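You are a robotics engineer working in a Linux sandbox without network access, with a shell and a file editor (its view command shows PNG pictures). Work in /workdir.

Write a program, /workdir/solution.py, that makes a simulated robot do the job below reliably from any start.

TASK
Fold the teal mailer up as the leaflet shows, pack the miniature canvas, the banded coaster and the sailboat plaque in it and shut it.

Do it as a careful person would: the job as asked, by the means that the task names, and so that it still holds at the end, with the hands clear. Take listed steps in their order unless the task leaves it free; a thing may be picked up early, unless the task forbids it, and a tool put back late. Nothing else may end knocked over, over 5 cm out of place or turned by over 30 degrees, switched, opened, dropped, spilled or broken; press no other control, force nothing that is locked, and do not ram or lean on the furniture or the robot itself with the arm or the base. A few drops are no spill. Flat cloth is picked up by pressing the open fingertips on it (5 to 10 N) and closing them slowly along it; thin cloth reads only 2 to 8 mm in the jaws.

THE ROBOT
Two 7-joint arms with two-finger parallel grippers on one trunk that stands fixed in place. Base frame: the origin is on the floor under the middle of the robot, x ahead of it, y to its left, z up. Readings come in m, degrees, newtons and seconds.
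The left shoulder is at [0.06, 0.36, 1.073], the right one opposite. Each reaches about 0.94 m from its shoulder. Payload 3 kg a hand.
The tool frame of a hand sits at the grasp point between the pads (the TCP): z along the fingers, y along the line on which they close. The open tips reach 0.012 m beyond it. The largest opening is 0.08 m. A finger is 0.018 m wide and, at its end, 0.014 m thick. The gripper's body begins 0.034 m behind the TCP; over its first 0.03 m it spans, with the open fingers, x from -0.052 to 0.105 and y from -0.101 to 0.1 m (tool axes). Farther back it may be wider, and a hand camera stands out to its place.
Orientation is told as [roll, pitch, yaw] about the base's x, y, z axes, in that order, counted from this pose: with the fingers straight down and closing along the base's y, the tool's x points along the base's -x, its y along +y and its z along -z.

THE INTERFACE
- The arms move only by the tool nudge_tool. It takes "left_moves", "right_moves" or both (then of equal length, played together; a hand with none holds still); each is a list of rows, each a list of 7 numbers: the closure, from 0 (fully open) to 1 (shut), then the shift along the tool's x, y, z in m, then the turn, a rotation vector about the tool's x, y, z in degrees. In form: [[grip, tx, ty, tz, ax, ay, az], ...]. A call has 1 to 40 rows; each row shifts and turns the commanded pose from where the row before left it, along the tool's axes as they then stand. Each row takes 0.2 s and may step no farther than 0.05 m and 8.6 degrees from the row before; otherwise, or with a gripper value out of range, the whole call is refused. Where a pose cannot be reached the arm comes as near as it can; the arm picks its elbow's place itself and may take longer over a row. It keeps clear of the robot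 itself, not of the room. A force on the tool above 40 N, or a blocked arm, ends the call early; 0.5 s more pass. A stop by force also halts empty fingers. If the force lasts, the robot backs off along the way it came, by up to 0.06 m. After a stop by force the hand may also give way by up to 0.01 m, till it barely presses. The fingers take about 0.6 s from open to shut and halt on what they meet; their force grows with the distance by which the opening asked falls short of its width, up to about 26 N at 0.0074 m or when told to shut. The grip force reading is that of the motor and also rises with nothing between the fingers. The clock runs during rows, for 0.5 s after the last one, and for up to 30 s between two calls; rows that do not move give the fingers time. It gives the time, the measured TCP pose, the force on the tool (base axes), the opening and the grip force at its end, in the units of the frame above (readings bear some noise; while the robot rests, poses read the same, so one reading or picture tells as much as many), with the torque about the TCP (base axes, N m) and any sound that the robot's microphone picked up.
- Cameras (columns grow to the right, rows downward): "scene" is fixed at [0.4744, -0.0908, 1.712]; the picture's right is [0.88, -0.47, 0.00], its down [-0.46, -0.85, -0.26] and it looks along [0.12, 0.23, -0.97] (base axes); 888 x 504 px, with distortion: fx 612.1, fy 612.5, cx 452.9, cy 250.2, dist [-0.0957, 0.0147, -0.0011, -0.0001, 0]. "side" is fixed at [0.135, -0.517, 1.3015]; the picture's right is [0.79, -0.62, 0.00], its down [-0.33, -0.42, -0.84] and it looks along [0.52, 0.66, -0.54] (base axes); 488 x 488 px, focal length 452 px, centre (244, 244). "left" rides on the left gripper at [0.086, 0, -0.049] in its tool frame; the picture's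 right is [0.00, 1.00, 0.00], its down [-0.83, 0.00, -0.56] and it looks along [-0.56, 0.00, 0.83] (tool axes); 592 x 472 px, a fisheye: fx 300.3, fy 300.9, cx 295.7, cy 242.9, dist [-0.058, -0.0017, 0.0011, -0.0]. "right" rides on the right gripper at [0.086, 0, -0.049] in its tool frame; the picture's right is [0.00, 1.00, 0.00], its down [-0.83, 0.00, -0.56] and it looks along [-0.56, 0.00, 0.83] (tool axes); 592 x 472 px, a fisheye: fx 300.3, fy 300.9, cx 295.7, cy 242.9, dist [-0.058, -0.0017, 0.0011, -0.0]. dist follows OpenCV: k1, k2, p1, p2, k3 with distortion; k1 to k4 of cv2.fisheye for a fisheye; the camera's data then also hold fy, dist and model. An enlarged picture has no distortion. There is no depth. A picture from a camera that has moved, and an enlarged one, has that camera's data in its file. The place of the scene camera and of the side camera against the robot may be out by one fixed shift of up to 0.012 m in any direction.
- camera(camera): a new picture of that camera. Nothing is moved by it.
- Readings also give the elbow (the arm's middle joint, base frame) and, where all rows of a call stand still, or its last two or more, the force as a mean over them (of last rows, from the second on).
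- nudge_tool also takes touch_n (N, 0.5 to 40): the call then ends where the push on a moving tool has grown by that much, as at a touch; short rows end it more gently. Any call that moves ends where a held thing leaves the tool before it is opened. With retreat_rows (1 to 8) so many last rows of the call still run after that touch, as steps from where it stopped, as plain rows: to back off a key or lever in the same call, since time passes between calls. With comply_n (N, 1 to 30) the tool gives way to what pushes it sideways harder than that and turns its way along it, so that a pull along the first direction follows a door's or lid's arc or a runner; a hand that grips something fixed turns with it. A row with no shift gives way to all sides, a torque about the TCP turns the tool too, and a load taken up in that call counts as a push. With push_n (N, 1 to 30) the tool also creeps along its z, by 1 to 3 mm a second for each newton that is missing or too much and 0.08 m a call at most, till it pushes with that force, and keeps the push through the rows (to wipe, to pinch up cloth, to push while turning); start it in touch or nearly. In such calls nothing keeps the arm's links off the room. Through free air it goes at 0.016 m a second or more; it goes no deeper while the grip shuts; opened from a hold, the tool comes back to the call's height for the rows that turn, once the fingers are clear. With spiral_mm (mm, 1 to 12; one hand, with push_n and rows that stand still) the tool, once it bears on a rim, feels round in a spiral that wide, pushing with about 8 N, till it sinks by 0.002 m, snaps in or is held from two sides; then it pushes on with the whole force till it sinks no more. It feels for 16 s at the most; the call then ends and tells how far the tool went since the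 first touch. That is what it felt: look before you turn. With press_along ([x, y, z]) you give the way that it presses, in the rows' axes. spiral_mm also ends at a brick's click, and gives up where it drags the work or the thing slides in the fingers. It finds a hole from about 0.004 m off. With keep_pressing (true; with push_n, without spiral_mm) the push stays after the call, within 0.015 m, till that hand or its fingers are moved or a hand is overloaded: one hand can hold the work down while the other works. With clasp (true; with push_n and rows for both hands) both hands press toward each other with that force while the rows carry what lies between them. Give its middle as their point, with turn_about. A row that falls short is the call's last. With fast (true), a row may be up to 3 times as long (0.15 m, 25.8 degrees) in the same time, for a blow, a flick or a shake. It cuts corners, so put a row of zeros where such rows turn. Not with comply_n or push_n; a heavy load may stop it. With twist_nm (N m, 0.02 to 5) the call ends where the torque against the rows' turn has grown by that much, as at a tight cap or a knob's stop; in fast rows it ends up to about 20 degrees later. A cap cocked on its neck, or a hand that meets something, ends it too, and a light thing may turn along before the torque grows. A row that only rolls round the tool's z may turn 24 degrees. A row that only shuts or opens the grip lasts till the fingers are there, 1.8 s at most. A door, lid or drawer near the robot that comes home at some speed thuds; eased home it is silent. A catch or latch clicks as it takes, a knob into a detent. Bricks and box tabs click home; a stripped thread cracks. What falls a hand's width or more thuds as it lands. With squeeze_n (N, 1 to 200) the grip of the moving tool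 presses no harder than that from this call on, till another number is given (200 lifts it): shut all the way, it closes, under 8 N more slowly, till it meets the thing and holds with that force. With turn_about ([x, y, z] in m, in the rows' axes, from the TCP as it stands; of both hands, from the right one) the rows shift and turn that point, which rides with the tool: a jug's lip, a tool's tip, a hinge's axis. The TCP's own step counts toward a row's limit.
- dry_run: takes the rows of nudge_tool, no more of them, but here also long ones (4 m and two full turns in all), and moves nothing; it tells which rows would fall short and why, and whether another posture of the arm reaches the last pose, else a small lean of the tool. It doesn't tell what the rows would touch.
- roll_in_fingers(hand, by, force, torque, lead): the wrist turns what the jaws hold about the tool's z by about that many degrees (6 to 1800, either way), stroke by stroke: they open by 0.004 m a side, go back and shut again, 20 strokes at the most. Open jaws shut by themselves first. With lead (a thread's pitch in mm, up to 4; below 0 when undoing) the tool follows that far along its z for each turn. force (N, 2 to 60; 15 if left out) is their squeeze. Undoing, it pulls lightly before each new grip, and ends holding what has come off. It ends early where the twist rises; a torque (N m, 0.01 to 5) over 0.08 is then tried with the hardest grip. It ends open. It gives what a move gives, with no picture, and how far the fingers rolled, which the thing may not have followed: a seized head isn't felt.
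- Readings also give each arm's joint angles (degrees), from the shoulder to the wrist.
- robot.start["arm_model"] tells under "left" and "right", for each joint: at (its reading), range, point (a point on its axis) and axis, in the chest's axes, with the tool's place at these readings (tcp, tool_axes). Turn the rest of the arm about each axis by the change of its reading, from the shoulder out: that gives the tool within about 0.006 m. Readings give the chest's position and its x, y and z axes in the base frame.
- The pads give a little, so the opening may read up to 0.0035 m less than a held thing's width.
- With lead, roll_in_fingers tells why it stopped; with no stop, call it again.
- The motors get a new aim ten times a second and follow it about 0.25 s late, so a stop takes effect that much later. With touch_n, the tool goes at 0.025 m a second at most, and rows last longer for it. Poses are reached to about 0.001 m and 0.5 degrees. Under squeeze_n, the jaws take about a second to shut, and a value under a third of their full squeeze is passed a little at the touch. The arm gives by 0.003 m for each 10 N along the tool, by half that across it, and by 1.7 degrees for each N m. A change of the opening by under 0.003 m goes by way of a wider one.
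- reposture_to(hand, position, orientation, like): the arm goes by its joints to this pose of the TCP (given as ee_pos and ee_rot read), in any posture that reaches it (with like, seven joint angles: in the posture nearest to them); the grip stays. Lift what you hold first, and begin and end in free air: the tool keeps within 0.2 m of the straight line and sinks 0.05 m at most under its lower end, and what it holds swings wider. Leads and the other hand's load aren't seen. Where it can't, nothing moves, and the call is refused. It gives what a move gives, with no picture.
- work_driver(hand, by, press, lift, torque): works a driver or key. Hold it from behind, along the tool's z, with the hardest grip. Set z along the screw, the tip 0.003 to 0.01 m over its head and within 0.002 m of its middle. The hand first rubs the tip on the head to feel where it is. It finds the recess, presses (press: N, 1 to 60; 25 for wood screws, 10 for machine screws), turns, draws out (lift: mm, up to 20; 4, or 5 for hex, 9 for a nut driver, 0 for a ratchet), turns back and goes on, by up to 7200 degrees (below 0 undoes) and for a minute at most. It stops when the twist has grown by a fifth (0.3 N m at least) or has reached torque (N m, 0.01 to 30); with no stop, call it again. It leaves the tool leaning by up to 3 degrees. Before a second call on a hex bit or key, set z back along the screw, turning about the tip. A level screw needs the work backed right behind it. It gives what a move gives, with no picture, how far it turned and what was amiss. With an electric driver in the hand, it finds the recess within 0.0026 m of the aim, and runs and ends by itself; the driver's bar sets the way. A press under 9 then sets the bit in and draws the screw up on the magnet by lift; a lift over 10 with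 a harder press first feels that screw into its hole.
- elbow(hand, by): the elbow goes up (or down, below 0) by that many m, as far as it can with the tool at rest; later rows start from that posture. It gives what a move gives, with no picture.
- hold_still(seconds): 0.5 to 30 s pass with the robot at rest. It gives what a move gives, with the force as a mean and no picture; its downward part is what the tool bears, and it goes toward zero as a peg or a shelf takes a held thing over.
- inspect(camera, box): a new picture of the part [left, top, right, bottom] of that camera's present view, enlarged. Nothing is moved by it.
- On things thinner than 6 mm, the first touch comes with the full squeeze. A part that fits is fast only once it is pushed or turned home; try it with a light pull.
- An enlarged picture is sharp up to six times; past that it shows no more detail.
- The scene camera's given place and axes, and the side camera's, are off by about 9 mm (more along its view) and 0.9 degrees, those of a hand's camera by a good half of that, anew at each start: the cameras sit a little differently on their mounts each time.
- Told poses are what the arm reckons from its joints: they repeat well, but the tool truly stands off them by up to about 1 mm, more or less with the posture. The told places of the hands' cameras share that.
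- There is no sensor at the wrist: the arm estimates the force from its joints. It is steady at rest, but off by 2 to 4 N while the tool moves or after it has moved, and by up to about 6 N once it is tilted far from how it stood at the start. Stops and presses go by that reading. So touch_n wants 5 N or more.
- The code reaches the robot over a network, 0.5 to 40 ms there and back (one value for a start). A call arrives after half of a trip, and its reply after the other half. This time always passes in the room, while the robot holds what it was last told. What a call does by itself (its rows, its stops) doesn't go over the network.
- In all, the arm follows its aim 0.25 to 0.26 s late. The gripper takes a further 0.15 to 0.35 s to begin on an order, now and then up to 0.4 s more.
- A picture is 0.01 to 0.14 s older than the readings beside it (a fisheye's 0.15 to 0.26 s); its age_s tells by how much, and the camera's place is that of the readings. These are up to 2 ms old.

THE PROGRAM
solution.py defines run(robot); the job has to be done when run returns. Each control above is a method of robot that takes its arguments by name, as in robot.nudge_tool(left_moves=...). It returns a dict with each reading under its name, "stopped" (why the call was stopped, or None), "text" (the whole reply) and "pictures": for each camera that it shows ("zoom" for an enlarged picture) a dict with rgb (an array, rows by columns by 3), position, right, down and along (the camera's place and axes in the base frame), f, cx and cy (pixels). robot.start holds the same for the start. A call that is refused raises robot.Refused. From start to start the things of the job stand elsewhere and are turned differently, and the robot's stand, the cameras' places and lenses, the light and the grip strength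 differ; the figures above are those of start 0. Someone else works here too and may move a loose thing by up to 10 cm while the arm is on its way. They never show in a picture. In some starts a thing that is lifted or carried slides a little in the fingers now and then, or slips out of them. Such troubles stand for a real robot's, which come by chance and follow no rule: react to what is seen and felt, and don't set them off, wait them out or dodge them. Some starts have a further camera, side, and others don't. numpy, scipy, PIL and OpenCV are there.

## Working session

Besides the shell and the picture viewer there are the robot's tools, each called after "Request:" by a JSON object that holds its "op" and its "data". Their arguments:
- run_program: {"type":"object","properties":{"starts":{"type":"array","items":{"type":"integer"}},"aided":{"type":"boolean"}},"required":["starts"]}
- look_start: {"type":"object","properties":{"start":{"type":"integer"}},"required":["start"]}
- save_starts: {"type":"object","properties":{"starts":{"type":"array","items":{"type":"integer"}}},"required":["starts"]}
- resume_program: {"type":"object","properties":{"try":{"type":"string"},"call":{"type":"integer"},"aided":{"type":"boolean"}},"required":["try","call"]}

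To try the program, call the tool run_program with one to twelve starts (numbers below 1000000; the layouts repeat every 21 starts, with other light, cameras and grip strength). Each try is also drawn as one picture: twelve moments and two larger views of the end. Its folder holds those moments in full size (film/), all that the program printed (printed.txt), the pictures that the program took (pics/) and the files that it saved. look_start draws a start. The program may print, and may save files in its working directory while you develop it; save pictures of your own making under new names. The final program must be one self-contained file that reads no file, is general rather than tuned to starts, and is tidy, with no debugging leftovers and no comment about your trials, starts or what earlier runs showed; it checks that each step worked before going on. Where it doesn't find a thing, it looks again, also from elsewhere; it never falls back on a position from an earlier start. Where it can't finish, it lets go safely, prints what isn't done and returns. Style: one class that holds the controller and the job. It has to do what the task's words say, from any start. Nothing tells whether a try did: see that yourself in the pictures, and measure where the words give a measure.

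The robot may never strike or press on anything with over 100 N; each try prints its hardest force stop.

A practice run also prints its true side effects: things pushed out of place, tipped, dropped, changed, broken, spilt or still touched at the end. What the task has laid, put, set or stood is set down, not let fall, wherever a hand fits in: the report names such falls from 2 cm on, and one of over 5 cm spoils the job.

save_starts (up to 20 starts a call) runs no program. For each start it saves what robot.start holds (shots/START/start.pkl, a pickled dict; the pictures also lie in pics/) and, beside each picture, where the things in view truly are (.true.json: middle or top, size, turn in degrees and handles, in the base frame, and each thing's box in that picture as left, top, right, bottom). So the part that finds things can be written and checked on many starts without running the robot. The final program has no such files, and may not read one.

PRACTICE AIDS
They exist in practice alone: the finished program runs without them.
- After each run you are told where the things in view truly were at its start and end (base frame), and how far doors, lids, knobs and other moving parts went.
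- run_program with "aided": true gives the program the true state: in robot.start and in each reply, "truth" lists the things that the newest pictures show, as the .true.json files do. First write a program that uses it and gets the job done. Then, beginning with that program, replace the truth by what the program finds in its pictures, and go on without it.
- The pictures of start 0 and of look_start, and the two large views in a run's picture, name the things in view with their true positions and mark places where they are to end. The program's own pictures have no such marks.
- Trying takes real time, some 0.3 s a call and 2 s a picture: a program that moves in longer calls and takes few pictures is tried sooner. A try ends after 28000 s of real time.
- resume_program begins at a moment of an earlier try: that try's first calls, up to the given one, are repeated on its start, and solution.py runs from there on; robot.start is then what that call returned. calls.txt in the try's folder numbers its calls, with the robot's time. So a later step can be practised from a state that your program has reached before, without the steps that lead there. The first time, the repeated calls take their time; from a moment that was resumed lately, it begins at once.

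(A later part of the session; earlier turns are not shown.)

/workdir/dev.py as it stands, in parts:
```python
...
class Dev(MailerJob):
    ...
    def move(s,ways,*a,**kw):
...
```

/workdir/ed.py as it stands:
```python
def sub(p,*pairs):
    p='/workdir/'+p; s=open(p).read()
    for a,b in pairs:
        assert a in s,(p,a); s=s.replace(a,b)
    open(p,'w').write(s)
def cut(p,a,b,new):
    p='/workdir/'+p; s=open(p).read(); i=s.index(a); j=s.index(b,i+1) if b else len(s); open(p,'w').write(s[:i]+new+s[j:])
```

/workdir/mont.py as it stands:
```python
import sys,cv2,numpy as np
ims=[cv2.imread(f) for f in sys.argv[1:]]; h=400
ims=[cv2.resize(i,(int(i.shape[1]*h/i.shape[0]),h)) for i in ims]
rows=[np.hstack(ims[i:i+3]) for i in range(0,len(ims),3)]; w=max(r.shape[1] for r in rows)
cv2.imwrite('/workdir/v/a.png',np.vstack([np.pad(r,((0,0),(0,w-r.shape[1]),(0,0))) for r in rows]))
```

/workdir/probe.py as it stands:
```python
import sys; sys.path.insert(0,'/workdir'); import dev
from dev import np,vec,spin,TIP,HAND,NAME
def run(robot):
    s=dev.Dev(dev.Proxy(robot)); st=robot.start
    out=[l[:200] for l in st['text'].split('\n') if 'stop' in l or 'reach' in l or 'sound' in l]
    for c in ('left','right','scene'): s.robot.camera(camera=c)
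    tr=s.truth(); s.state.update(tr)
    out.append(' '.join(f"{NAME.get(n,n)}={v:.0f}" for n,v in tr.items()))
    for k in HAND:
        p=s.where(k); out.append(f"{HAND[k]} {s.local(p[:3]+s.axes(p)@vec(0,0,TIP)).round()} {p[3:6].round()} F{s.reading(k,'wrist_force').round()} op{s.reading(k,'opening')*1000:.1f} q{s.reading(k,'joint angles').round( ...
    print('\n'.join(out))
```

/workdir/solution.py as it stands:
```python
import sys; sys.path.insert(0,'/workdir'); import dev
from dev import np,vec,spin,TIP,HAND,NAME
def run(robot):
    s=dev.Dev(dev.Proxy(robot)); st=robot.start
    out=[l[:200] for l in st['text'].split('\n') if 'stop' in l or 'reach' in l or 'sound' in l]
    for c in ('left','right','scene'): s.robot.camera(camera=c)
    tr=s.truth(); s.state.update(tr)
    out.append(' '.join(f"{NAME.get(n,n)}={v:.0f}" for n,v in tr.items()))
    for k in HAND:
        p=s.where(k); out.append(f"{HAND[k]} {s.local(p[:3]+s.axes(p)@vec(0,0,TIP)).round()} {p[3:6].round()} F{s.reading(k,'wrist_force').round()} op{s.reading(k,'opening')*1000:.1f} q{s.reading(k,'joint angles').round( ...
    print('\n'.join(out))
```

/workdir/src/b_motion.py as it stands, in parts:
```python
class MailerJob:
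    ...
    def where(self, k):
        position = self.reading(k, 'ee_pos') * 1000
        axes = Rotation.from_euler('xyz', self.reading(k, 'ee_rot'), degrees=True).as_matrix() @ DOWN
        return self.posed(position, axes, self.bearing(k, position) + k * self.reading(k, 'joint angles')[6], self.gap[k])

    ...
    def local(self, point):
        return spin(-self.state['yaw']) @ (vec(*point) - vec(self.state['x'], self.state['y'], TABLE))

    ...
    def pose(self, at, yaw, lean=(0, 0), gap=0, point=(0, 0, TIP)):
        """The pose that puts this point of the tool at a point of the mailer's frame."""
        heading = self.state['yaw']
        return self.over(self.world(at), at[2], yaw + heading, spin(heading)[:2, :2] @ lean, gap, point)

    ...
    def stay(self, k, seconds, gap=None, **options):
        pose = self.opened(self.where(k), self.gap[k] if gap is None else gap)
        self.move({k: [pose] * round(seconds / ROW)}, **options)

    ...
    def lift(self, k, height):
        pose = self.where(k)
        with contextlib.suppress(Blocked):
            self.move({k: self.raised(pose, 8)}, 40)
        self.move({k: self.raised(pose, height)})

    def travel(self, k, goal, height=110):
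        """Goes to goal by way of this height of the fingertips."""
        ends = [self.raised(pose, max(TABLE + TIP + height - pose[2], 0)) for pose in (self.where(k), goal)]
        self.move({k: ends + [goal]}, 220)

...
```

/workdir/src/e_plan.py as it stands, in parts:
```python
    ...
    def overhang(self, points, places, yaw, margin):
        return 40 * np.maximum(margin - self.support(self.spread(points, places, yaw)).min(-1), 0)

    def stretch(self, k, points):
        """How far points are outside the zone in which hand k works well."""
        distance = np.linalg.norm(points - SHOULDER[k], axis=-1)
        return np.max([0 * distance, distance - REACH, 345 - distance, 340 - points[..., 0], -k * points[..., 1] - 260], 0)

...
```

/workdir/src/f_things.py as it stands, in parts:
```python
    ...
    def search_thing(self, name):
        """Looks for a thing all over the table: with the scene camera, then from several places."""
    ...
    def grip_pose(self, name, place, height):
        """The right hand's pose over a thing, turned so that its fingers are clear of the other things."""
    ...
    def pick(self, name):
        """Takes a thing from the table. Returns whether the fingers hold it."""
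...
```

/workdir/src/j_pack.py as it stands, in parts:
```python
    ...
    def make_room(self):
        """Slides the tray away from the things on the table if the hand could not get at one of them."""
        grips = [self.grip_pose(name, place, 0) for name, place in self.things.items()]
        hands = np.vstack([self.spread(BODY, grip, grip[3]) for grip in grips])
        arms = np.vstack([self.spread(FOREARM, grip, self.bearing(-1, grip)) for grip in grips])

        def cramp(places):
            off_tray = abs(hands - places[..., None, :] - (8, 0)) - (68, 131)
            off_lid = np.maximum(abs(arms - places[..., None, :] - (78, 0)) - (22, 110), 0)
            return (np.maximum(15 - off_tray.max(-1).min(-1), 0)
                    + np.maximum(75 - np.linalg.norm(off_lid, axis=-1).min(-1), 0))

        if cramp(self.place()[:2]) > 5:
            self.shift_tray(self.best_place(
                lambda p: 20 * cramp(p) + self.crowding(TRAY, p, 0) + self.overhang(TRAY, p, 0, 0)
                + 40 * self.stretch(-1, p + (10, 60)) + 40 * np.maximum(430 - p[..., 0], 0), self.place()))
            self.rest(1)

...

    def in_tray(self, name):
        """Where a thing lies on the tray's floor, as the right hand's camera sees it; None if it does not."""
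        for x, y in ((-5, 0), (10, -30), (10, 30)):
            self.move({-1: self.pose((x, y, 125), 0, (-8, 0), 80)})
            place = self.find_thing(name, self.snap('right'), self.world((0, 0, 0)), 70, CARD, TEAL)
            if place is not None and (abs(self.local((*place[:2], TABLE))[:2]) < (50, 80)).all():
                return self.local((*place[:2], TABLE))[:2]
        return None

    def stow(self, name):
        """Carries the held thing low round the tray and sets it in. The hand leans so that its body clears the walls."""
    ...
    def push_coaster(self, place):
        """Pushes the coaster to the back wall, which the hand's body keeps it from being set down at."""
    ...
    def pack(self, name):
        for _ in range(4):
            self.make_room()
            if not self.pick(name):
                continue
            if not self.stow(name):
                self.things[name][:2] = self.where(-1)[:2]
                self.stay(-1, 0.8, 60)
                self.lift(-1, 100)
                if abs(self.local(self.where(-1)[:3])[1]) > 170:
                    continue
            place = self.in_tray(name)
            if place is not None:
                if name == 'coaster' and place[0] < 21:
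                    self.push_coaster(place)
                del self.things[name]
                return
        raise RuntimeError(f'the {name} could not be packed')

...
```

```bash
cd /workdir; cp probe.py solution.py; P=runs/126_start102/pics; python3 mont.py $P/379_scene.png $P/390_scene.png $P/395_right.png $P/409_scene.png $P/413_scene.png $P/422_left.png; cat src/d_table.py src/a_head.py
```

```text
    # ------------------------------------------------------------------ the table

    def snap(self, *cameras):
        self.wait(0.5)
        return [self.prepared(name, self.robot.camera(camera=name)['pictures'][name]) for name in cameras]

    def top_view(self, picture, layer, centre, size, step, height, yaw=0):
        """A layer of the picture laid on the level plane at this height; rows run along y, columns along x."""
        x, y = np.meshgrid(*[(np.arange(n) - (n - 1) / 2) * step for n in size])
        points = np.c_[x.ravel(), y.ravel(), np.zeros(x.size)] @ spin(yaw).T + vec(*centre[:2], TABLE + height)
        return self.sample(picture[layer], self.project(picture, points).reshape(*x.shape, 2))

    def table_map(self, picture, layer):
        centre = vec(*MAP_CORNER) + (vec(*MAP_CELLS) - 1) / 2 * CELL
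        return self.top_view(picture, layer, centre, MAP_CELLS, CELL, 0)

    @staticmethod
    def cells(points):
        return (np.asarray(points)[..., :2] - MAP_CORNER) / CELL

    def footprint(self, state):
        """The mailer seen from above, as a mask on the table's map."""
        mask = np.zeros(MAP_CELLS[::-1], np.uint8)
        for name, (rotation, offset) in self.placed_panels(state).items():
            if name:
                cv2.fillPoly(mask, [np.round(self.cells(OUTLINES[name] @ rotation.T + offset)).astype(np.int32)], 1)
        return mask

    def find_blank(self, pictures):
        """The flat blank's rough place, and how well it matches there (0 to 1)."""
        seen = sum(self.table_map(p, 'valid') for p in pictures)
        teal = sum(self.table_map(p, 'valid') * (self.table_map(p, 'teal') > 0.2) for p in pictures)
        teal = cv2.resize(np.minimum(2 * teal / np.maximum(seen, 1), 1), None, fx=0.5, fy=0.5, interpolation=cv2.INTER_AREA)
        teal = np.pad(teal, 62)
        best = []
        for yaw in range(-180, 180, 3):
            middle = dict(x=MAP_CORNER[0] + 124.5 * CELL, y=MAP_CORNER[1] + 124.5 * CELL, yaw=yaw)
            shape = cv2.resize(self.footprint(middle)[:250, :250].astype(np.float32), (125, 125), interpolation=cv2.INTER_AREA)
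            kernel = 2 * shape - cv2.dilate(shape, np.ones((13, 13)))
            _, score, _, cell = cv2.minMaxLoc(cv2.matchTemplate(teal, kernel, cv2.TM_CCORR) / shape.sum())
            best.append((score, *(MAP_CORNER + (vec(*cell) * 2 + 0.5) * CELL), yaw))
        score, x, y, yaw = max(best)
        return dict(x=x, y=y, yaw=yaw), score

    def find_thing(self, name, pictures, near=None, radius=130, height=0, ground=WOOD):
        """Place [x, y, yaw] of a thing that stands at this height, by its top face; None if it is not seen."""
        height += THINGS[name][2]
        centre, radius = ((600, 0), 450) if near is None else (near, radius)

        def search(picture, centre, radius, step, yaws):
            face, found = painted(name, step, ground), []
            size = np.array(face.shape[1::-1]) + 2 * round(radius / step)
            for yaw in yaws if name != 'coaster' else [0]:
                view = self.top_view(picture, 'smooth', centre, size, step, height, yaw)
                scores = np.mean([cv2.matchTemplate(seen, wanted, cv2.TM_CCOEFF_NORMED)
                                  for seen, wanted in zip(details(view, step), details(face, step))], 0)
                _, score, _, cell = cv2.minMaxLoc(scores * (scores < 0.99))
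                offset = (vec(*cell) - (len(scores) - 1) / 2) * step
                found.append((score, *(centre[:2] + spin(yaw)[:2, :2] @ offset), yaw))
            return max(found)

        found = []
        for picture in pictures:
            _, x, y, yaw = search(picture, vec(*centre), radius, 3, range(0, 360, 10))
            _, x, y, yaw = search(picture, vec(x, y), 6, 1, yaw + np.arange(-9, 10, 3))
            found.append(search(picture, vec(x, y), 1.5, 0.5, yaw + np.arange(-2, 2.1)))
        score, *place = max(found)
        return vec(*place) if score > (0.66 if radius > 100 else 0.55) else None

    def map_table(self, pictures):
        """Finds the table's edges and what stands on it, from the colour of the wood round the blank."""
        blank = self.footprint(self.state)
        apart = ndimage.distance_transform_edt(1 - blank) * CELL
        votes, voters = 0, 0
        for picture in pictures:
            colour, valid = self.table_map(picture, 'smooth') + 1, self.table_map(picture, 'clear') > 0.9
            ring = valid & (apart > 8) & (apart < 60) & (colour[..., 0] > 1.1 * colour[..., 2])
            if ring.sum() > 300:
                ratio = np.log(colour / np.median(colour[ring], 0))
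                wood = ((abs(ratio[..., 0] - ratio[..., 2]) < 0.2) & (abs(ratio[..., 0] - ratio[..., 1]) < 0.08)
                        & (abs(ratio[..., 1]) < 0.5))
                votes, voters = votes + (wood & valid), voters + valid
        if not np.any(votes):
            raise RuntimeError('the table was not seen')
        wood = ndimage.binary_opening(votes > 0.55 * voters, np.ones((5, 5)))
        labels, _ = ndimage.label(wood | (apart < 8))
        wood &= labels == labels[blank > 0][0]
        rim = np.argwhere(wood & ~ndimage.binary_erosion(wood))[:, ::-1] * CELL + MAP_CORNER

        def edge(angle):
            depth = rim @ unit(angle)
            offset = np.median(depth[depth < np.percentile(depth, 1) + 6])
            return (abs(depth - offset) < 3).sum(), unit(angle), offset

        angle = max(np.arange(-45, 45, 0.5), key=lambda a: sum(edge(a + turned)[0] for turned in (-90, 0, 90)))
        edges = [edge(angle + turned) for turned in (-90, 0, 90)]
        self.edges = [(normal, offset) for count, normal, offset in edges if count * CELL > 120]
        places = np.stack(np.meshgrid(*map(np.arange, MAP_CELLS)), -1) * CELL + MAP_CORNER
        free = (votes > 0.25 * voters) | (apart < 12) | (self.support(places) < 12)
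        for name, place in self.things.items():
            free |= self.thing_distance(name, place, places) < 22
        blocked = ndimage.binary_opening(~free, np.ones((5, 5))) | (places[..., 0] < 185)
        self.room = (ndimage.distance_transform_edt(~blocked) * CELL).astype(np.float32)

    def support(self, points):
        """How far points lie inside the table's edges."""
        return np.min([points[..., :2] @ normal - offset for normal, offset in self.edges], 0)

    @staticmethod
    def thing_distance(name, place, points):
        inside = abs((points[..., :2] - place[:2]) @ spin(place[2])[:2, :2]) - vec(*THINGS[name][:2]) / 2
        return np.linalg.norm(np.maximum(inside, 0), axis=-1)

"""Folds the teal mailer, packs the three things in it and shuts it.

Lengths are in mm and angles in degrees. The mailer's frame stands on the table under the middle of
its floor: x points to the lid, y to the left, z up. A hand's pose is
[x, y, z, yaw, lean along x, lean along y, gap between the pads], in the base frame.
k is +1 for the left side (or hand) and -1 for the right one.
"""
import contextlib
import itertools
import re

import cv2
import numpy as np
from scipy import ndimage
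from scipy.spatial.transform import Rotation

TABLE = 740.0   # height of the table top
TIP = 12.4      # from the TCP to the fingertips
CARD = 3.0      # thickness of the card
ROW = 0.2       # seconds that a row of nudge_tool takes
REACH = 760     # from a shoulder to a hand that points down, seen from above
CELL = 2.5      # of the table's maps, which begin at MAP_CORNER
MAP_CORNER, MAP_CELLS = (150, -550), (360, 480)
HAND = {1: 'left', -1: 'right'}
SHOULDER = {1: (60, 360), -1: (60, -360)}
THINGS = {'coaster': (54, 54, 16), 'plaque': (64, 30, 18), 'canvas': (76, 52, 17)}   # in the order of packing
GRIP_TURN = {'coaster': 0, 'plaque': 90, 'canvas': 0}   # from a thing's yaw to the hand's
SPOTS = {'coaster': (7, -36), 'plaque': (-24, -30), 'canvas': (4, 37)}   # where they are set down in the tray
WOOD, TEAL = (190, 165, 130), (20, 75, 85)
OVERHANG = 28   # of the front wall over the table's edge, to get a finger under it
STROKE = 180    # longest slide under the fingertips, which creep on the card
DOWN = np.diag([-1.0, 1.0, -1.0])


def vec(*values):
    return np.array(values, float)


def unit(angle):
    return vec(np.cos(np.radians(angle)), np.sin(np.radians(angle)))


def wrap(angle, period=360):
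    return (angle + period / 2) % period - period / 2


def turn(rotation_vector):
    return Rotation.from_rotvec(rotation_vector, degrees=True).as_matrix()


def spin(angle):
    return turn([0, 0, angle])


def mirrored(half):
    """An outline from its left half."""
    return half + [(x, -y) for x, y in half[::-1]]


def blank_panels():
    """name: (parent, point on its crease, axis of the crease, outline on the flat blank)."""
    panels = {
        'floor': (None, (0, 0), (1, 0), mirrored([(-56.5, 93.3), (56.6, 93.3)])),
        'front': ('floor', (-56.5, 0), (0, 1),
                  mirrored([(-104.5, 0.1), (-107.4, 7.1), (-114.5, 10), (-114.5, 90), (-56.5, 90)])),
        'back': ('floor', (56.6, 0), (0, -1), mirrored([(56.6, 90), (114.6, 90)])),
        'lid': ('back', (114.6, 0), (0, -1), mirrored([(114.6, 82), (224, 82)])),
        'tuck': ('lid', (224, 0), (0, -1), mirrored([(224, 78), (254, 78), (270, 72), (276, 56)])),
    }
    for k in HAND:
        sided = {
            'outer': ('floor', 93.3, [(-58.5, 93.3), (58.5, 93.3), (58.5, 151.3), (-58.5, 151.3)]),
            'rim': (('outer', k), 151.3, [(-56, 151.3), (56, 151.3), (56, 158.1), (-56, 158.1)]),
            'inner': (('rim', k), 158.1, [(-54, 158.1), (54, 158.1), (51, 214.6), (-51, 214.6)]),
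            'front ear': ('front', 90, [(-60, 90), (-113, 90), (-111, 117), (-98, 142.5), (-60, 142.5)]),
            'back ear': ('back', 90, [(60, 90), (113, 90), (111, 117), (98, 142.5), (60, 142.5)]),
            'wing': ('lid', 82, [(117, 82), (121, 98), (137, 115), (165, 131), (200, 131), (218, 82)]),
        }
        for name, (parent, crease, outline) in sided.items():
            panels[name, k] = (parent, (0, crease * k), (k, 0), [(x, y * k) for x, y in outline])
    return panels


def outline_points(outline, step=5):
    """Points along an outline, anticlockwise, at the middle of the card's thickness."""
    corners = np.array(outline, float)
    if cv2.contourArea(corners.astype(np.float32), True) < 0:
        corners = corners[::-1]
    points = np.vstack([np.linspace(a, b, int(np.linalg.norm(b - a) / step) + 1, endpoint=False)
                        for a, b in zip(corners, np.roll(corners, -1, 0))])
    return np.c_[points, np.full(len(points), CARD / 2)]


def details(image, step):
    """Brightness and two colour differences of a picture with step mm to the pixel, less their broad shading."""
    image = image.astype(np.float32) @ np.float32([[1, 1, 1], [1, -1, 0], [0, 1, -1]]).T
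    margin = round(24 / step)
    return cv2.split((image - cv2.GaussianBlur(image, (0, 0), 12 / step))[margin:-margin, margin:-margin])


def painted(name, step, ground):
    """The top face of a thing on a ground of this colour, at step mm to the pixel, with x along the rows."""
    white, yellow = (215, 215, 230), (215, 180, 70)
    length, width = {'coaster': (96, 96), 'plaque': (120, 87), 'canvas': (135, 111)}[name]
    image = np.full((width * 4, length * 4, 3), ground, np.uint8)

    def pixels(points):
        return np.round((np.array(points) + (length / 2, width / 2)) * 4 - 0.5).astype(np.int32)

    def shape(colour, *corners):
        cv2.fillPoly(image, [pixels(corners)], colour)

    def disc(colour, centre, radius):
        shape(colour, *[centre + radius * unit(angle) for angle in range(0, 360, 10)])

    if name == 'coaster':
        blue = (55, 55, 180)
        for colour, radius in ((blue, 27), (white, 22.5), (blue, 17), (yellow, 12.5), (blue, 6.5)):
            disc(colour, (0, 0), radius)
    elif name == 'plaque':
        shape((175, 45, 55), (-32, -15), (32, -15), (32, 15), (-32, 15))
        shape(white, (0, 13), (0, -3.5), (-12, -3.5))
        shape(yellow, (1, 10.5), (1, -3.5), (11, -3.5))
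        shape(white, (-13.5, -5), (13.5, -5), (9, -11), (-9, -11))
    else:
        for y in range(26):
            shape((222 - y // 10, 212 - 1.6 * y, 167 - 2.6 * y), (-38, y - 2), (38, y - 2), (38, 26), (-38, 26))
        shape((55, 80, 180), (-38, -26), (38, -26), (38, -2), (-38, -2))
        shape((65, 65, 90), (-38, -5), (0, -5), (0, 0), (-38, 0))
        disc((205, 70, 55), (15.5, 10.5), 9.3)
    size = round(length / step), round(width / step)
    return cv2.GaussianBlur(cv2.resize(image.astype(np.float32), size, interpolation=cv2.INTER_AREA), (0, 0), 0.7)


PANELS = blank_panels()
OUTLINES = {name: outline_points(panel[3]) for name, panel in PANELS.items()}
# What the mailer covers of the table: as a flat blank, with front and back wall up, and as a tray with its lid upright.
FLAT = outline_points(mirrored([(-114.5, 110), (-98, 143), (-58, 143), (-52, 217), (52, 217), (58, 143), (98, 143),
                                (200, 131), (224, 80), (260, 78), (276, 56)]), 12)
WALLED = outline_points(mirrored([(-60, 143), (-52, 217), (52, 217), (60, 143)]), 12)
TRAY = outline_points(mirrored([(-60, 96), (50, 96), (55, 131), (75, 131)]), 12)
BODY = outline_points(mirrored([(-105, 15), (-20, 25), (-20, 100), (20, 100), (20, 25), (52, 20)]), 20)   # of a hand
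FOREARM = outline_points([(0, 0), (-240, 0), (-180, 65), (-70, 65)], 20)   # the right one, from the hand


class Blocked(RuntimeError):
    """A move ended before its goal."""
```

View /workdir/v/a.png

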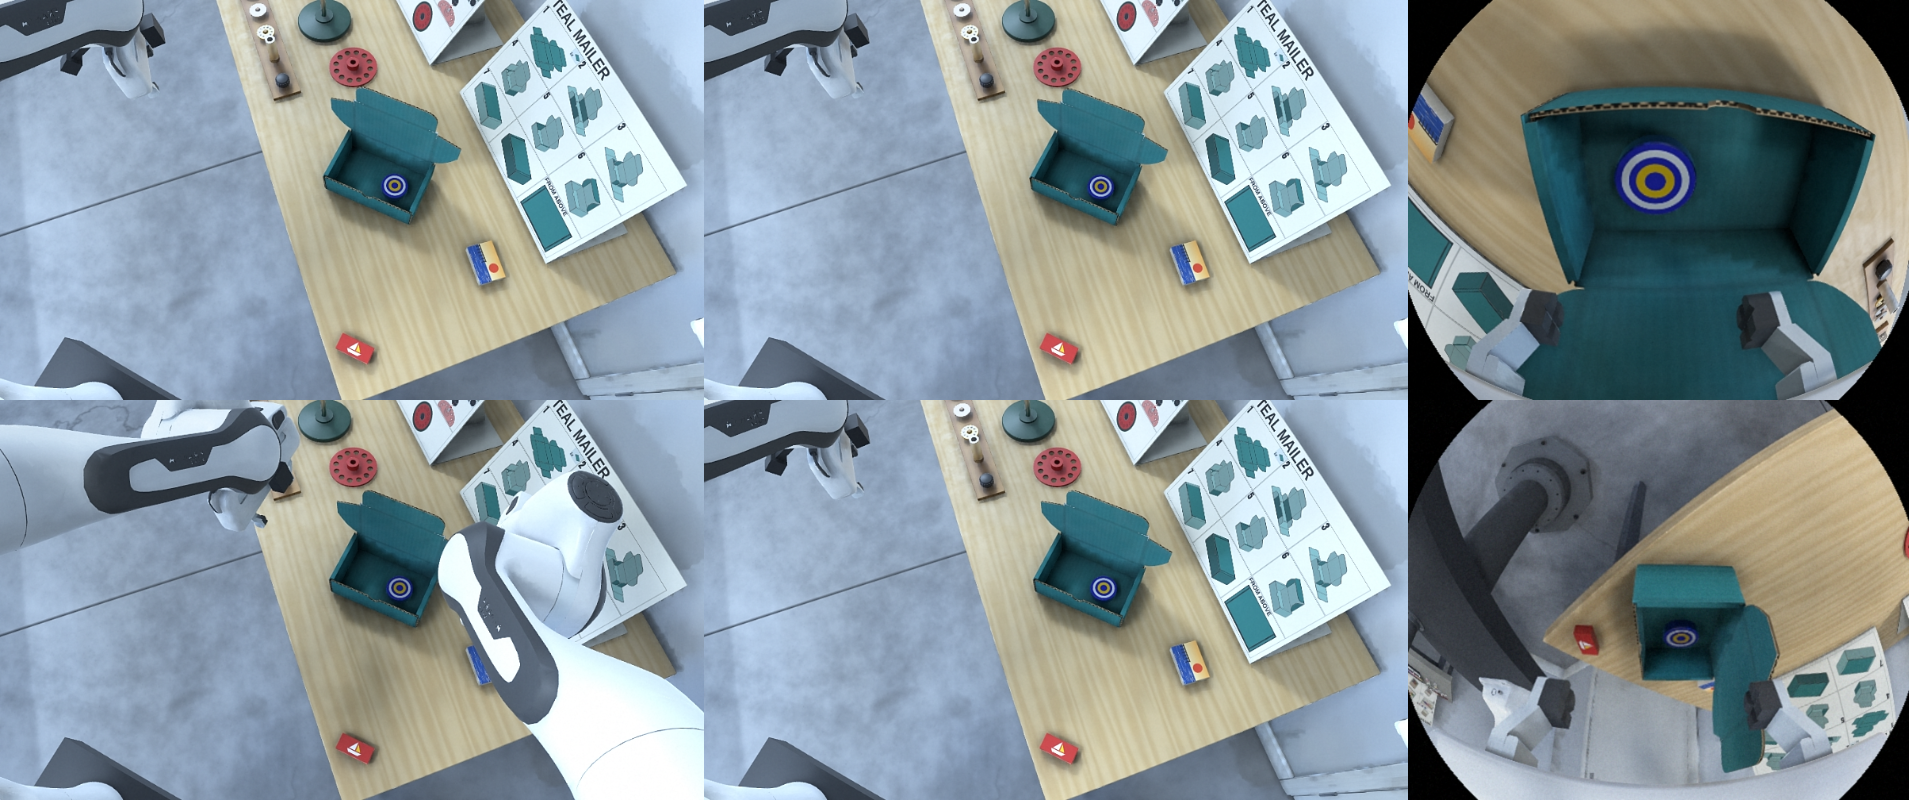

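```bash
cd /workdir; sed -n 285,347p runs/126_start102/calls.txt | awk '{printf "%s:%s:%s ",$1,$2,substr($4,1,4)}'; ls runs/126_start102/pics | grep png | awk -F_ '$1>=305 && $1<380' | tr '\n' ' '; cat runs/126_start102/pics/376_right.json | head -c 600
```

```text
285:459.4:came 286:459.5:came 287:459.6:came 288:462.5:nudg 289:465.2:nudg 290:466.3:hold 291:466.3:came 292:469.2:nudg 293:470.3:hold 294:470.3:came 295:471.5:nudg 296:472.5:hold 297:472.6:came 298:473.4:nudg 299:475.7:nudg 300:477.3:nudg 301:478.1:nudg 302:480.0:nudg 303:481.0:hold 304:481.1:came 305:481.1:came 306:481.2:came 307:483.4:nudg 308:484.9:nudg 309:485.8:nudg 310:487.4:nudg 311:488.1:nudg 312:488.8:nudg 313:491.2:nudg 314:493.1:nudg 315:493.8:nudg 316:495.4:nudg 317:496.5:nudg 318:499.8:repo 319:502.5:nudg 320:503.5:hold 321:503.6:came 322:503.6:came 323:503.7:came 324:506.6:nudg 325:509.1:nudg 326:510.2:hold 327:510.2:came 328:513.3:nudg 329:514.3:hold 330:514.4:came 331:516.9:nudg 332:518.0:hold 333:518.0:came 334:518.0:came 335:518.1:came 336:522.2:nudg 337:523.2:hold 338:523.2:came 339:524.6:nudg 340:525.6:hold 341:525.6:came 342:529.8:nudg 343:530.9:hold 344:530.9:came 345:531.0:came 346:531.0:came 347:535.1:nudg 320_left.png 321_right.png 322_scene.png 326_scene.png 329_right.png 332_right.png 339_left.png 340_right.png 341_scene.png 356_left.png 357_right.png 358_scene.png 362_scene.png 365_right.png 368_scene.png 369_right.png 370_left.png 373_right.png 376_right.png 379_scene.png {"position": [0.6258, 0.0601, 0.8355], "right": [-0.0, 1.0, 0.0], "down": [0.8285, 0.0001, 0.56], "along": [0.56, 0.0, -0.8285], "f": 300.3, "cx": 295.7, "cy": 242.9, "fy": 300.9, "dist": [-0.058, -0.0017, 0.0011, -0.0], "model": "fisheye", "age_s": 0.221}
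```

Request:
{"op": "resume_program", "data": {"try": "126_start102", "call": 314, "aided": true}}

```text
start 102: the program ran to its end; ended at 493 s after 3 calls; force stops 0; side effects: none; picture: runs/131_start102/film.png
truly, at the start (base frame, m): teal mailer middle [0.602, 0.091, 0.741], turned -128.0 degrees; miniature canvas middle [0.639, -0.168, 0.748], turned -139.0 degrees; teal mailer inside top [0.605, 0.088, 0.743], turned -128.0 degrees; banded coaster middle [0.552, -0.208, 0.748], turned -58.0 degrees; sailboat plaque middle [0.426, 0.029, 0.749], turned -66.0 degrees; teal mailer left front ear middle [0.607, 0.233, 0.741], turned to -0.0 degrees (shut 90.0, open 0.0); teal mailer left outer wall middle [0.678, 0.187, 0.741], turned to -0.0 degrees (shut 90.0, open 0.0); teal mailer left wall top middle [0.698, 0.212, 0.741], turned to 0.0 degrees (shut 90.0, open 0.0); teal mailer front wall middle [0.535, 0.143, 0.741], turned to 0.0 degrees (shut 90.0, open 0.0); teal mailer left inner wall middle [0.718, 0.237, 0.741], turned to 0.0 degrees (shut 90.0, open 0.0); teal mailer left back ear middle [0.739, 0.129, 0.741], turned to 0.0 degrees (shut 90.0, open 0.0); teal mailer back wall middle [0.67, 0.038, 0.741], turned to -0.0 degrees (shut 90.0, open 0.0); teal mailer right lid wing middle [0.672, -0.096, 0.741], turned to 0.0 degrees (shut 90.0, open 0.0); teal mailer right front ear middle [0.465, 0.052, 0.741], turned to -0.0 degrees (shut 90.0, open 0.0); teal mailer right back ear middle [0.598, -0.052, 0.741], turned to 0.0 degrees (shut 90.0, open 0.0); teal mailer right outer wall middle [0.527, -0.006, 0.741], turned to -0.0 degrees (shut 90.0, open 0.0)
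truly, at the end (base frame, m): teal mailer middle [0.708, 0.096, 0.741], turned -89.0 degrees; miniature canvas middle [0.639, -0.168, 0.748], turned -139.0 degrees; teal mailer inside top [0.712, 0.096, 0.743], turned -89.0 degrees; banded coaster middle [0.709, 0.06, 0.751], turned -60.0 degrees; sailboat plaque middle [0.388, -0.01, 0.749], turned -90.0 degrees; teal mailer right inner wall middle [0.709, 0.009, 0.772], turned to 93.7 degrees (shut 90.0, open 0.0); teal mailer right outer wall middle [0.709, 0.002, 0.771], turned to 89.5 degrees (shut 90.0, open 0.0); teal mailer back wall middle [0.767, 0.096, 0.771], turned to 85.9 degrees (shut 90.0, open 0.0); teal mailer right back ear middle [0.743, 0.006, 0.771], turned to 89.5 degrees (shut 90.0, open 0.0); teal mailer front wall middle [0.651, 0.095, 0.77], turned to 89.4 degrees (shut 90.0, open 0.0); teal mailer right wall top middle [0.709, 0.005, 0.8], turned to 85.6 degrees (shut 90.0, open 0.0); teal mailer right front ear middle [0.677, 0.005, 0.769], turned to 89.5 degrees (shut 90.0, open 0.0); teal mailer lid middle [0.769, 0.096, 0.854], turned to 4.2 degrees (shut 90.0, open 0.0); teal mailer left inner wall middle [0.707, 0.182, 0.771], turned to 91.9 degrees (shut 90.0, open 0.0); teal mailer left outer wall middle [0.707, 0.189, 0.771], turned to 89.5 degrees (shut 90.0, open 0.0); teal mailer left back ear middle [0.741, 0.186, 0.771], turned to 89.5 degrees (shut 90.0, open 0.0)
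truly, parts that move: teal mailer left front ear turns from 90 (shut) to 0 (open) degrees: -0 at the start, -16.1 to 133.8 on the way, 89.5 at the end; teal mailer left outer wall turns from 90 (shut) to 0 (open) degrees: -0 at the start, -1.8 to 90.4 on the way, 89.5 at the end; teal mailer left wall top turns from 90 (shut) to 0 (open) degrees: 0 at the start, -0.4 to 98 on the way, 87.3 at the end; teal mailer front wall turns from 90 (shut) to 0 (open) degrees: 0 at the start, -37.1 to 144 on the way, 89.4 at the end; teal mailer left inner wall turns from 90 (shut) to 0 (open) degrees: 0 at the start, -1 to 110.9 on the way, 91.9 at the end; teal mailer left back ear turns from 90 (shut) to 0 (open) degrees: 0 at the start, 0 to 131.6 on the way, 89.5 at the end; teal mailer back wall turns from 90 (shut) to 0 (open) degrees: -0 at the start, -0 to 91.5 on the way, 85.9 at the end; teal mailer right lid wing turns from 90 (shut) to 0 (open) degrees: 0 at the start, -6.3 to 0.3 on the way, -1.3 at the end
x=708 y=96 yaw=1 F=89 B=86 Lo=90 Li=92 Ro=90 Rt=86 Ri=94 eLB=90 eRF=90 eRB=90 lid=4
left [-92. 366. 290.] [-45.  -0.  10.] F[1. 0. 0.] op80.0 q[ -0.   5. -13. 117.  12.  62. -65.]
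right [  3. -33.  15.] [ 1.  0. 11.] F[-0. -0.  0.] op71.2 q[ 35.  82.   2.  28. -12.  77.  38.]
```

```bash
cd /workdir; cat src/i_sides.py
```

```text
    # ------------------------------------------------------------------ side walls

    def rolled(self, pose, k, angle):
        """The pose carried along as side k of the mailer is tipped up."""
        return self.turned(pose, (0, -93 * k, 0), (angle * k, 0, 0))

    def flap_grip(self, k, outer, inner, gap=0, out=0):
        """Hand k's fingers about the end of the inner wall; outer and inner are the two walls' slopes."""
        y, z = vec(93.3, 1.5) + 58 * unit(outer) + 6.8 * unit((outer + inner) / 2) + (48 + out) * unit(inner)
        return self.pose((0, y * k, z), 0, (0, (90 - inner) * k), gap, (0, 0, 0))

    def raise_side(self, k):
        """The other hand tips the mailer, so that hand k can pinch side k's flap and carry it upright.

        Returns whether the flap was held all the way.
        """
        start = max(self.state.get(('outer', k), 0), 0)
        tip = np.clip(24 - start, 0, 16)
        hold = self.wall_grip(-k)
        y, z = vec(-93, 0) + 186.3 * unit(0.7 * tip) + 122 * unit(start + 0.7 * tip)

        def hook(out, up=0):
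            return self.pose((0, (y + out) * k, max(z - 30, 30) + up), 0, (0, 40 * k), 70, (0, 35 * k, TIP))

        self.move({k: hook(25, 60), -k: self.rolled(hold, k, tip)}, 120)
        self.move({k: [hook(25), hook(-12)]}, 80)
        at = self.rolled(self.flap_grip(k, start, start + max(tip, self.state['rim', k] + 3), 70), k, tip)
        if not self.pinch(k, [at]):
            self.move({k: [at] * 4 + [hook(25, 60)], -k: hold}, 80)
            return False
        steps = [step for step in ((15, 38, 9), (30, 55, 0), (50, 72, 0), (70, 85, 0), (88, 92, 0)) if step[0] > start + 8]
        self.move({k: [self.rolled(self.flap_grip(k, outer, inner), k, tip) for outer, inner, tip in steps],
                   -k: [self.rolled(hold, k, tip) for _, _, tip in steps]}, 60)
        self.wait(3)
        held = self.holds_card(k)
        self.move({k: [self.flap_grip(k, 70, 75), self.flap_grip(k, 55, 58)]}, 60)
        self.move({k: self.flap_grip(k, 55, 58, 40)})
        self.move({k: self.flap_grip(k, 50, 55, 50, 45)}, 60)
        return held

    def rolled_over(self, k):
        return self.state['rim', k] + self.state['inner', k] > 70

    def roll_over(self, k):
        """One finger pushes the inner wall over the ears, the other one then holds the outer wall up."""
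        def leading(y, z):
            return self.pose((0, y * k, z), 0, (-6, 30 * k), 40, (0, -34 * k, TIP))

        def trailing(y, z, lean=42, gap=50):
            return self.pose((0, y * k, z), 0, (-6, lean * k), gap, (0, k * gap / 2, TIP))

        if self.rolled_over(k):
            self.move({k: [trailing(170, 90), trailing(170, 31)]})
            self.move({k: [trailing(130, 31), trailing(112, 44), trailing(95, 49, 30, 40)]}, 50)
        else:
            y, z = vec(93, 0) + 124 * unit(self.state['outer', k] - 16)
            self.move({k: [leading(y + 25, z + 50), leading(y + 5, z)]})
            self.move({k: [leading(y - 25, z), leading(165, 68), leading(130, 84), leading(95, 92), leading(68, 86),
                           leading(46, 76)]}, 60)
        self.move({k: self.outer_pad(k, 42, 9, 40)}, 30)

    def outer_pad(self, k, height, lean, gap):
        return self.pose((0, 95 * k, height), 0, (-5, lean * k), gap, (0, k * gap / 2, TIP))

    def hold_back_wall(self, k):
        """A fingertip on the top edge of side k's back ear draws the back wall upright and holds it."""
        def ear_top(angle, up=0):
            corner, _, _, _ = self.ear_axes('back', k, 0)
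            cos, sin = unit(self.state['back ear', k])
            x, z = 47.3 * unit(angle) + 41 * sin * unit(angle + 90)
            return self.pose(corner + (x, 41 * cos * k, z + up), 0, (-27, 22 * k))

        start = self.state['back']
        self.move({k: [ear_top(start, 50), ear_top(start, 8)]}, 100)
        if not self.move({k: ear_top(start, -8)}, 8, touch_n=5):
            raise RuntimeError('the finger missed the ear')
        touch = self.where(k) - ear_top(start)
        angles = [start] * 3 + list(np.linspace(start, 90, 6)[1:]) + [90] * 4
        self.move({k: [touch + ear_top(angle) for angle in angles]}, 25,
                  push_n=13, press_along=self.downward(k), keep_pressing=True)
        if self.where(k)[2] > (touch + ear_top(90))[2] + 3:
            self.stay(k, 2, push_n=19, press_along=self.downward(k), keep_pressing=True)

    def double_wall(self, k):
        """The inner finger draws the inner wall against the ears while the outer one keeps the outer wall upright."""
        self.move({k: self.outer_pad(k, 44, 4, 28)}, 25)
        for _ in range(8):
            self.stay(k, 1, self.reading(k, 'opening') * 1000 - 8)
            gap = self.reading(k, 'opening') * 1000
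            self.move({k: self.opened(self.outer_pad(k, 44, 0, gap), self.gap[k])}, 25)
            if gap < 15:
                return
        raise RuntimeError('an inner wall did not go down')

    def clamp_wall(self, k):
        """Goes down astride the doubled wall and squeezes it flat."""
        for _ in range(4):
            with contextlib.suppress(Blocked):
                self.stay(k, 1, 20)
                self.move({k: self.pose((0, 90 * k, 24), 0, (-3, 0), 20)}, 12, touch_n=12)
                self.stay(k, 1.2, 0)
                if self.where(k)[2] < TABLE + TIP + 30 and self.reading(k, 'opening') < 0.012:
                    return

    def latch(self, k):
        """Presses the doubled wall down with the palm till its tabs have clicked into the slots."""
        self.stay(k, 1.2, squeeze_n=7)
        for force in (22, 26, 30):
            self.stay(k, 3, push_n=force)
            if self.clicked:
                break
        self.move({k: [self.opened(self.raised(self.where(k), 3), 24)] * 2}, squeeze_n=200)
        self.lift(k, 70 if self.clicked else 24)

    def stand_side(self, k):
        for _ in range(4):
            if self.state['outer', k] > 37 or self.rolled_over(k):
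                return
            self.take_wall(-k)
            held = self.raise_side(k)
            self.look([k], {('outer', k): (50, 25, 5), ('rim', k): (10, 45)}, 4)
            if not held or self.state['outer', k] <= 37:
                self.let_go_wall(-k)
                self.look([1, -1], {('outer', k): (self.state['outer', k],), 'front': (85,)})
        raise RuntimeError('a side wall did not stay up')

    def fold_side(self, k):
        first = self.state.get(('outer', -k), 0) < 80
        self.state = {('outer', k): 0, ('rim', k): 4, ('inner', k): 3, **self.state}
        self.stand_side(k)
        if not self.holds_card(-k):
            self.take_wall(-k)
        self.roll_over(k)
        self.state.update({('outer', k): 88, ('rim', k): 45, ('inner', k): 75, ('front ear', k): 90, ('back ear', k): 90})
        if first:
            self.let_go_wall(-k)
            self.look([-k], {'back': (self.state['back'], 80), ('rim', k): (45, 70), ('inner', k): (75,)}, 4)
            self.hold_back_wall(-k)
        self.clicked = False
        self.double_wall(k)
        for tries in itertools.count():
            self.clamp_wall(k)
            if self.holds_card(-k):
                self.let_go_wall(-k)
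            else:
                self.lift(-k, 60)
            self.latch(k)
            if self.clicked:
                break
            if tries == 2:
                raise RuntimeError('a side wall did not latch')
            self.look([-k], {'front': (85,)})
            self.take_wall(-k)
        self.state.update({'front': 87, 'back': 83, ('outer', k): 90, ('rim', k): 83, ('inner', k): 97})
        self.look([1, -1], {('outer', k): (90, 60), ('rim', k): (83, 55), ('inner', k): (97, 60)})
        if self.state['outer', k] < 80:
            raise RuntimeError('a side wall did not stay latched')
```

```bash
cd /workdir; python3 - <<'E'
from ed import sub
sub('src/j_pack.py',
('''        """Slides the tray away from the things on the table if the hand could not get at one of them."""
        grips = [self.grip_pose(name, place, 0) for name, place in self.things.items()]
''','''        """Slides the tray if the right hand could not get into it or at one of the things on the table."""
        grips = [self.grip_pose(name, place, 0) for name, place in self.things.items() if not self.inside(place)]
'''),
('''        if cramp(self.place()[:2]) > 5:
''','''        if cramp(self.place()[:2]) > 5 or self.stretch(-1, self.place()[:2] + (10, 60)) > 25:
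'''),
('self.overhang(TRAY, p, 0, 0)','self.overhang(TRAY, p, 0, 12)'),
('''    def in_tray(self, name):''','''    def inside(self, place):
        return (abs(self.local((*place[:2], TABLE))[:2]) < (50, 80)).all()

    def in_tray(self, name):'''),
('''place is not None and (abs(self.local((*place[:2], TABLE))[:2]) < (50, 80)).all():''','''place is not None and self.inside(place):'''),
('''        for x, y in ((-5, 0), (10, -30), (10, 30)):
            self.move({-1: self.pose((x, y, 125), 0, (-8, 0), 80)})
''','''        if self.where(-1)[2] > TABLE + 200:
            self.travel(-1, self.pose((-20, -40, 125), 0, (-8, 0), 80), 240)
        for x, y in ((-5, 0), (10, -30), (10, 30)):
            self.move({-1: self.pose((x, y, 125), 0, (-8, 0), 80)})
'''),
('''            self.make_room()
            if not self.pick(name):
                continue
            if not self.stow(name):
                self.things[name][:2] = self.where(-1)[:2]
                self.stay(-1, 0.8, 60)
                self.lift(-1, 100)
                if abs(self.local(self.where(-1)[:3])[1]) > 170:
                    continue
            place = self.in_tray(name)
            if place is not None:
                if name == 'coaster' and place[0] < 21:
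                    self.push_coaster(place)
                del self.things[name]
                return
''','''            if not self.inside(self.things[name]):
                self.make_room()
                if not self.pick(name):
                    continue
                stowed = self.stow(name)
                self.things[name][:2] = self.where(-1)[:2]
                if not stowed:
                    self.stay(-1, 0.8, 60)
                    self.lift(-1, 100)
                    if abs(self.local(self.where(-1)[:3])[1]) > 170:
                        continue
            place = self.in_tray(name)
            if place is not None:
                del self.things[name]
                if name == 'coaster' and place[0] < 21:
                    self.push_coaster(place)
                return
            self.search_thing(name)
'''))
E
cat runs/127_start102/log.txt | head -20; ls runs/127_start102/pics | grep png | tr '\n' ' '; cat src/g_blank.py
```

```text
[5 #5]   survey<lay_out |L [-99 116 270] F[ 3 -1 0] op80.0 q[ 2 3 7 123 15 52 -90] |R [ 141 -179 270] F[ 1 0 -2] op80.0 q[ 6 8 14 118 12 51 -78]
[9 #9]   survey<lay_out |L [-63 -23 230] F[0 0 1] op80.0 q[ 12 4 13 130 15 43 14]
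[12 #12]   survey<lay_out |L [-49 53 141] F[ 0 -2 0] op80.0 q[ 1 19 16 125 25 34 -50]
[16 #15]   rest<survey |L [-231 289 280] F[1 0 1] op80.0 q[-14 5 1 117 11 60 -64]
[19 #16]   survey<lay_out |R [ 11 -115 230] F[ 0 -2 1] op80.0 q[ 21 12 13 120 11 43 27]
[22 #19]   survey<lay_out |R [ 90 -117 141] F[0 0 1] op80.0 q[ 6 25 21 118 18 32 -36]
[26 #22]   rest<survey |R [ 350 -425 280] F[ 0 -1 1] op80.0 q[-16 6 3 117 11 60 -64]
[27 #24] THING coaster [ 553.  -209.5    0. ] [ 1.  -1.5 58. ]
[27 #24] THING plaque None 
[30 #28] THING plaque None 
[34 #29]   travel<search_thing |R [ -14 -278 280] F[ 1 -1 1] op80.0 q[ 1 -20 32 143 12 55 24]
[36 #31] THING plaque None 
[38 #32]   travel<search_thing |R [ 128 -167 280] F[1 1 0] op80.0 q[ -4 11 30 112 -6 59 28]
[39 #34] THING plaque None 
[42 #35]   travel<search_thing |R [-53 -4 280] F[-1 0 0] op80.0 q[ 18 32 34 85 -18 69 54]
[43 #37] THING plaque None 
[46 #38]   travel<search_thing |R [-212 -27 280] F[-1 1 1] op80.0 q[ 26 27 38 93 -18 66 68]
[46 #40] THING plaque None 
[46 #40] EXC Traceback (most recent call last):
  File "/workdir/dev.py", line 77, in f
000_left.png 000_right.png 000_scene.png 000_side.png 002_left.png 003_right.png 004_scene.png 007_left.png 008_right.png 012_left.png 015_left.png 020_right.png 024_right.png 028_scene.png 030_scene.png 031_right.png 032_left.png 036_right.png 039_right.png 043_right.png 046_right.png 
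    # ------------------------------------------------------------------ the flat blank

    def survey(self):
        """Looks at the table from several sides; finds the blank, the cameras' errors, the things and the room."""
        pictures = self.snap(*self.mounts)
        for _ in range(3):
            self.state, score = self.find_blank(pictures)
            middle = self.world((60, 0, 0))[:2] if score > 0.4 else vec(520, 100)
            beside = {k: self.unfolded(k, self.over(middle + (-50, 190 * k), 270, -90 * k, (0, 12 * k))) for k in HAND}
            self.move(beside)
            pictures += self.snap('left', 'right')
            self.state, score = self.find_blank(pictures)
            if score > 0.65:
                break
        else:
            raise RuntimeError('the mailer was not found')
        middle, close = self.world((60, 0, 0))[:2], []
        for k in HAND:
            self.move({k: self.unfolded(k, self.over(middle + (-110, 60 * k), 230, 0, (0, 12 * k)))})
            pictures += self.snap(HAND[k])
            self.move({k: self.unfolded(k, self.over(middle + (-50, 110 * k), 140, -45 * k, (0, 20 * k)))})
            close += self.snap(HAND[k])
            self.rest(k)
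        pictures = pictures[3:] + self.snap('scene')
        spread = {'x': 15, 'y': 15, 'yaw': 5, **{name: 0.5 for name in PANELS if name != 'floor'}}
        state, _ = self.fit(pictures + close, self.state, spread, calibrate=True)
        self.state = {name: state[name] for name in self.state}
        for name in THINGS:
            place = self.find_thing(name, [pictures[-1], pictures[-2]])
            if place is None:
                self.search_thing(name)
            else:
                self.things[name] = place
        self.map_table(pictures)

    def see_blank(self, k):
        """Finds the flat blank anew, with the scene camera and with hand k's."""
        for view in range(3):
            if view < 2:
                spot = self.world((60, 0, 0))[:2] + (-60, (130 + 80 * view) * k)
                self.travel(k, self.unfolded(k, self.over(spot, 230, -70 * k, (0, 12 * k))))
            else:
                self.rest(1, -1)
            pictures = self.snap(HAND[k], 'scene')
            state, score = self.find_blank(pictures)
            if score > 0.6:
                self.state, _ = self.fit(pictures, state, {'x': 10, 'y': 10, 'yaw': 4})
                return
        raise RuntimeError('the blank was lost from sight')

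    def clear_way(self):
        """Plans the mailer's places and moves the things that lie on its way."""
        for _ in range(5):
            self.plan_places()
            names, apart = self.in_the_way()
            if not names:
                return
            for name in names:
                self.park(name, apart)

    def slide_to_brink(self):
        """Slides the blank under the fingertips till its front wall overhangs the table's edge."""
        for _ in range(12):
            miss = self.local((*self.brink[:2], TABLE))
            if abs(miss[0]) < 6 and abs(miss[1]) < 25 and abs(wrap(self.brink[2] - self.state['yaw'])) < 4:
                return
            k, poses = self.plan_stroke(self.slide_path(self.brink))
            creep = (poses[-1] - poses[max(len(poses) - 12, 0)]) * vec(1, 1, 0, 1, 0, 0, 0)
            poses.append(poses[-1] + creep * min(0.3, 15 / (np.linalg.norm(creep) + 1e-9)))
            self.rest(-k)
            self.travel(k, self.raised(poses[0], 25))
            self.press(k, poses[0], 9)
            sunk = self.where(k)[2] - poses[0][2]
            with contextlib.suppress(Blocked):
                self.move({k: [self.raised(pose, sunk) for pose in poses[:1] + poses]}, 55, 25,
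                          push_n=9, press_along=self.downward(k))
            self.lift(k, 40)
            self.see_blank(k)
        raise RuntimeError('the blank could not be slid to the edge')


    def lay_out(self):
        self.survey()
        self.clear_way()
        self.slide_to_brink()
```

```bash
cd /workdir; P=runs/127_start102/pics; python3 mont.py $P/028_scene.png $P/024_right.png $P/015_left.png $P/036_right.png $P/043_right.png $P/046_right.png; ls *.py; grep -n "def prepared" -A28 src/c_sight.py
```

```text
arm.py
build.py
core.py
dev.py
ed.py
geo.py
lib.py
mont.py
off.py
ortho.py
probe.py
rect.py
sheet.py
sol_v1.py
solution.py
steps.py
summ.py
t.py
t2.py
t3.py
view.py
zooms.py
22:    def prepared(self, name, picture):
23-        """The picture with its colour measures."""
24-        smooth = cv2.GaussianBlur(picture['rgb'].astype(np.float32), (0, 0), 0.7)
25-        red, green, blue = smooth.transpose(2, 0, 1)
26-        lit = ndimage.binary_fill_holes(smooth.sum(2) > 45)
27-        teal = (green - red) / (green + red + 12) - np.maximum((blue - green) / (blue + green + 12) - 0.15, 0) * 3
28-        valid = cv2.erode(lit.astype(np.float32), np.ones((7, 7)), borderValue=0)
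29-        clear = valid.copy()
30-        if name != 'scene':
31-            clear[int(picture['cy'] + 0.25 * picture['f']):] = 0   # the hand's own fingers
32-        return dict(picture, name=name, position=np.array(picture['position']), smooth=smooth, teal=teal,
33-                    contrast=green - red, valid=valid, clear=clear)
34-
35-    @staticmethod
36-    def sample(image, pixels):
37-        pixels = pixels.astype(np.float32)
38-        return cv2.remap(image, pixels[..., 0], pixels[..., 1], cv2.INTER_LINEAR)
39-
40-    @staticmethod
41-    def placed_panels(state):
42-        """Rotation and offset, into the base frame, of each panel of a mailer in this state."""
43-        placed = {None: (spin(state['yaw']), vec(state['x'], state['y'], TABLE))}
44-        for name, (parent, crease, axis, _) in PANELS.items():
45-            rotation, offset = placed[parent]
46-            fold, crease = turn(vec(*axis, 0) * state.get(name, 0)), vec(*crease, CARD / 2)
47-            placed[name] = rotation @ fold, rotation @ (crease - fold @ crease) + offset
48-        return placed
49-
50-    def faces(self, picture, placed):
```

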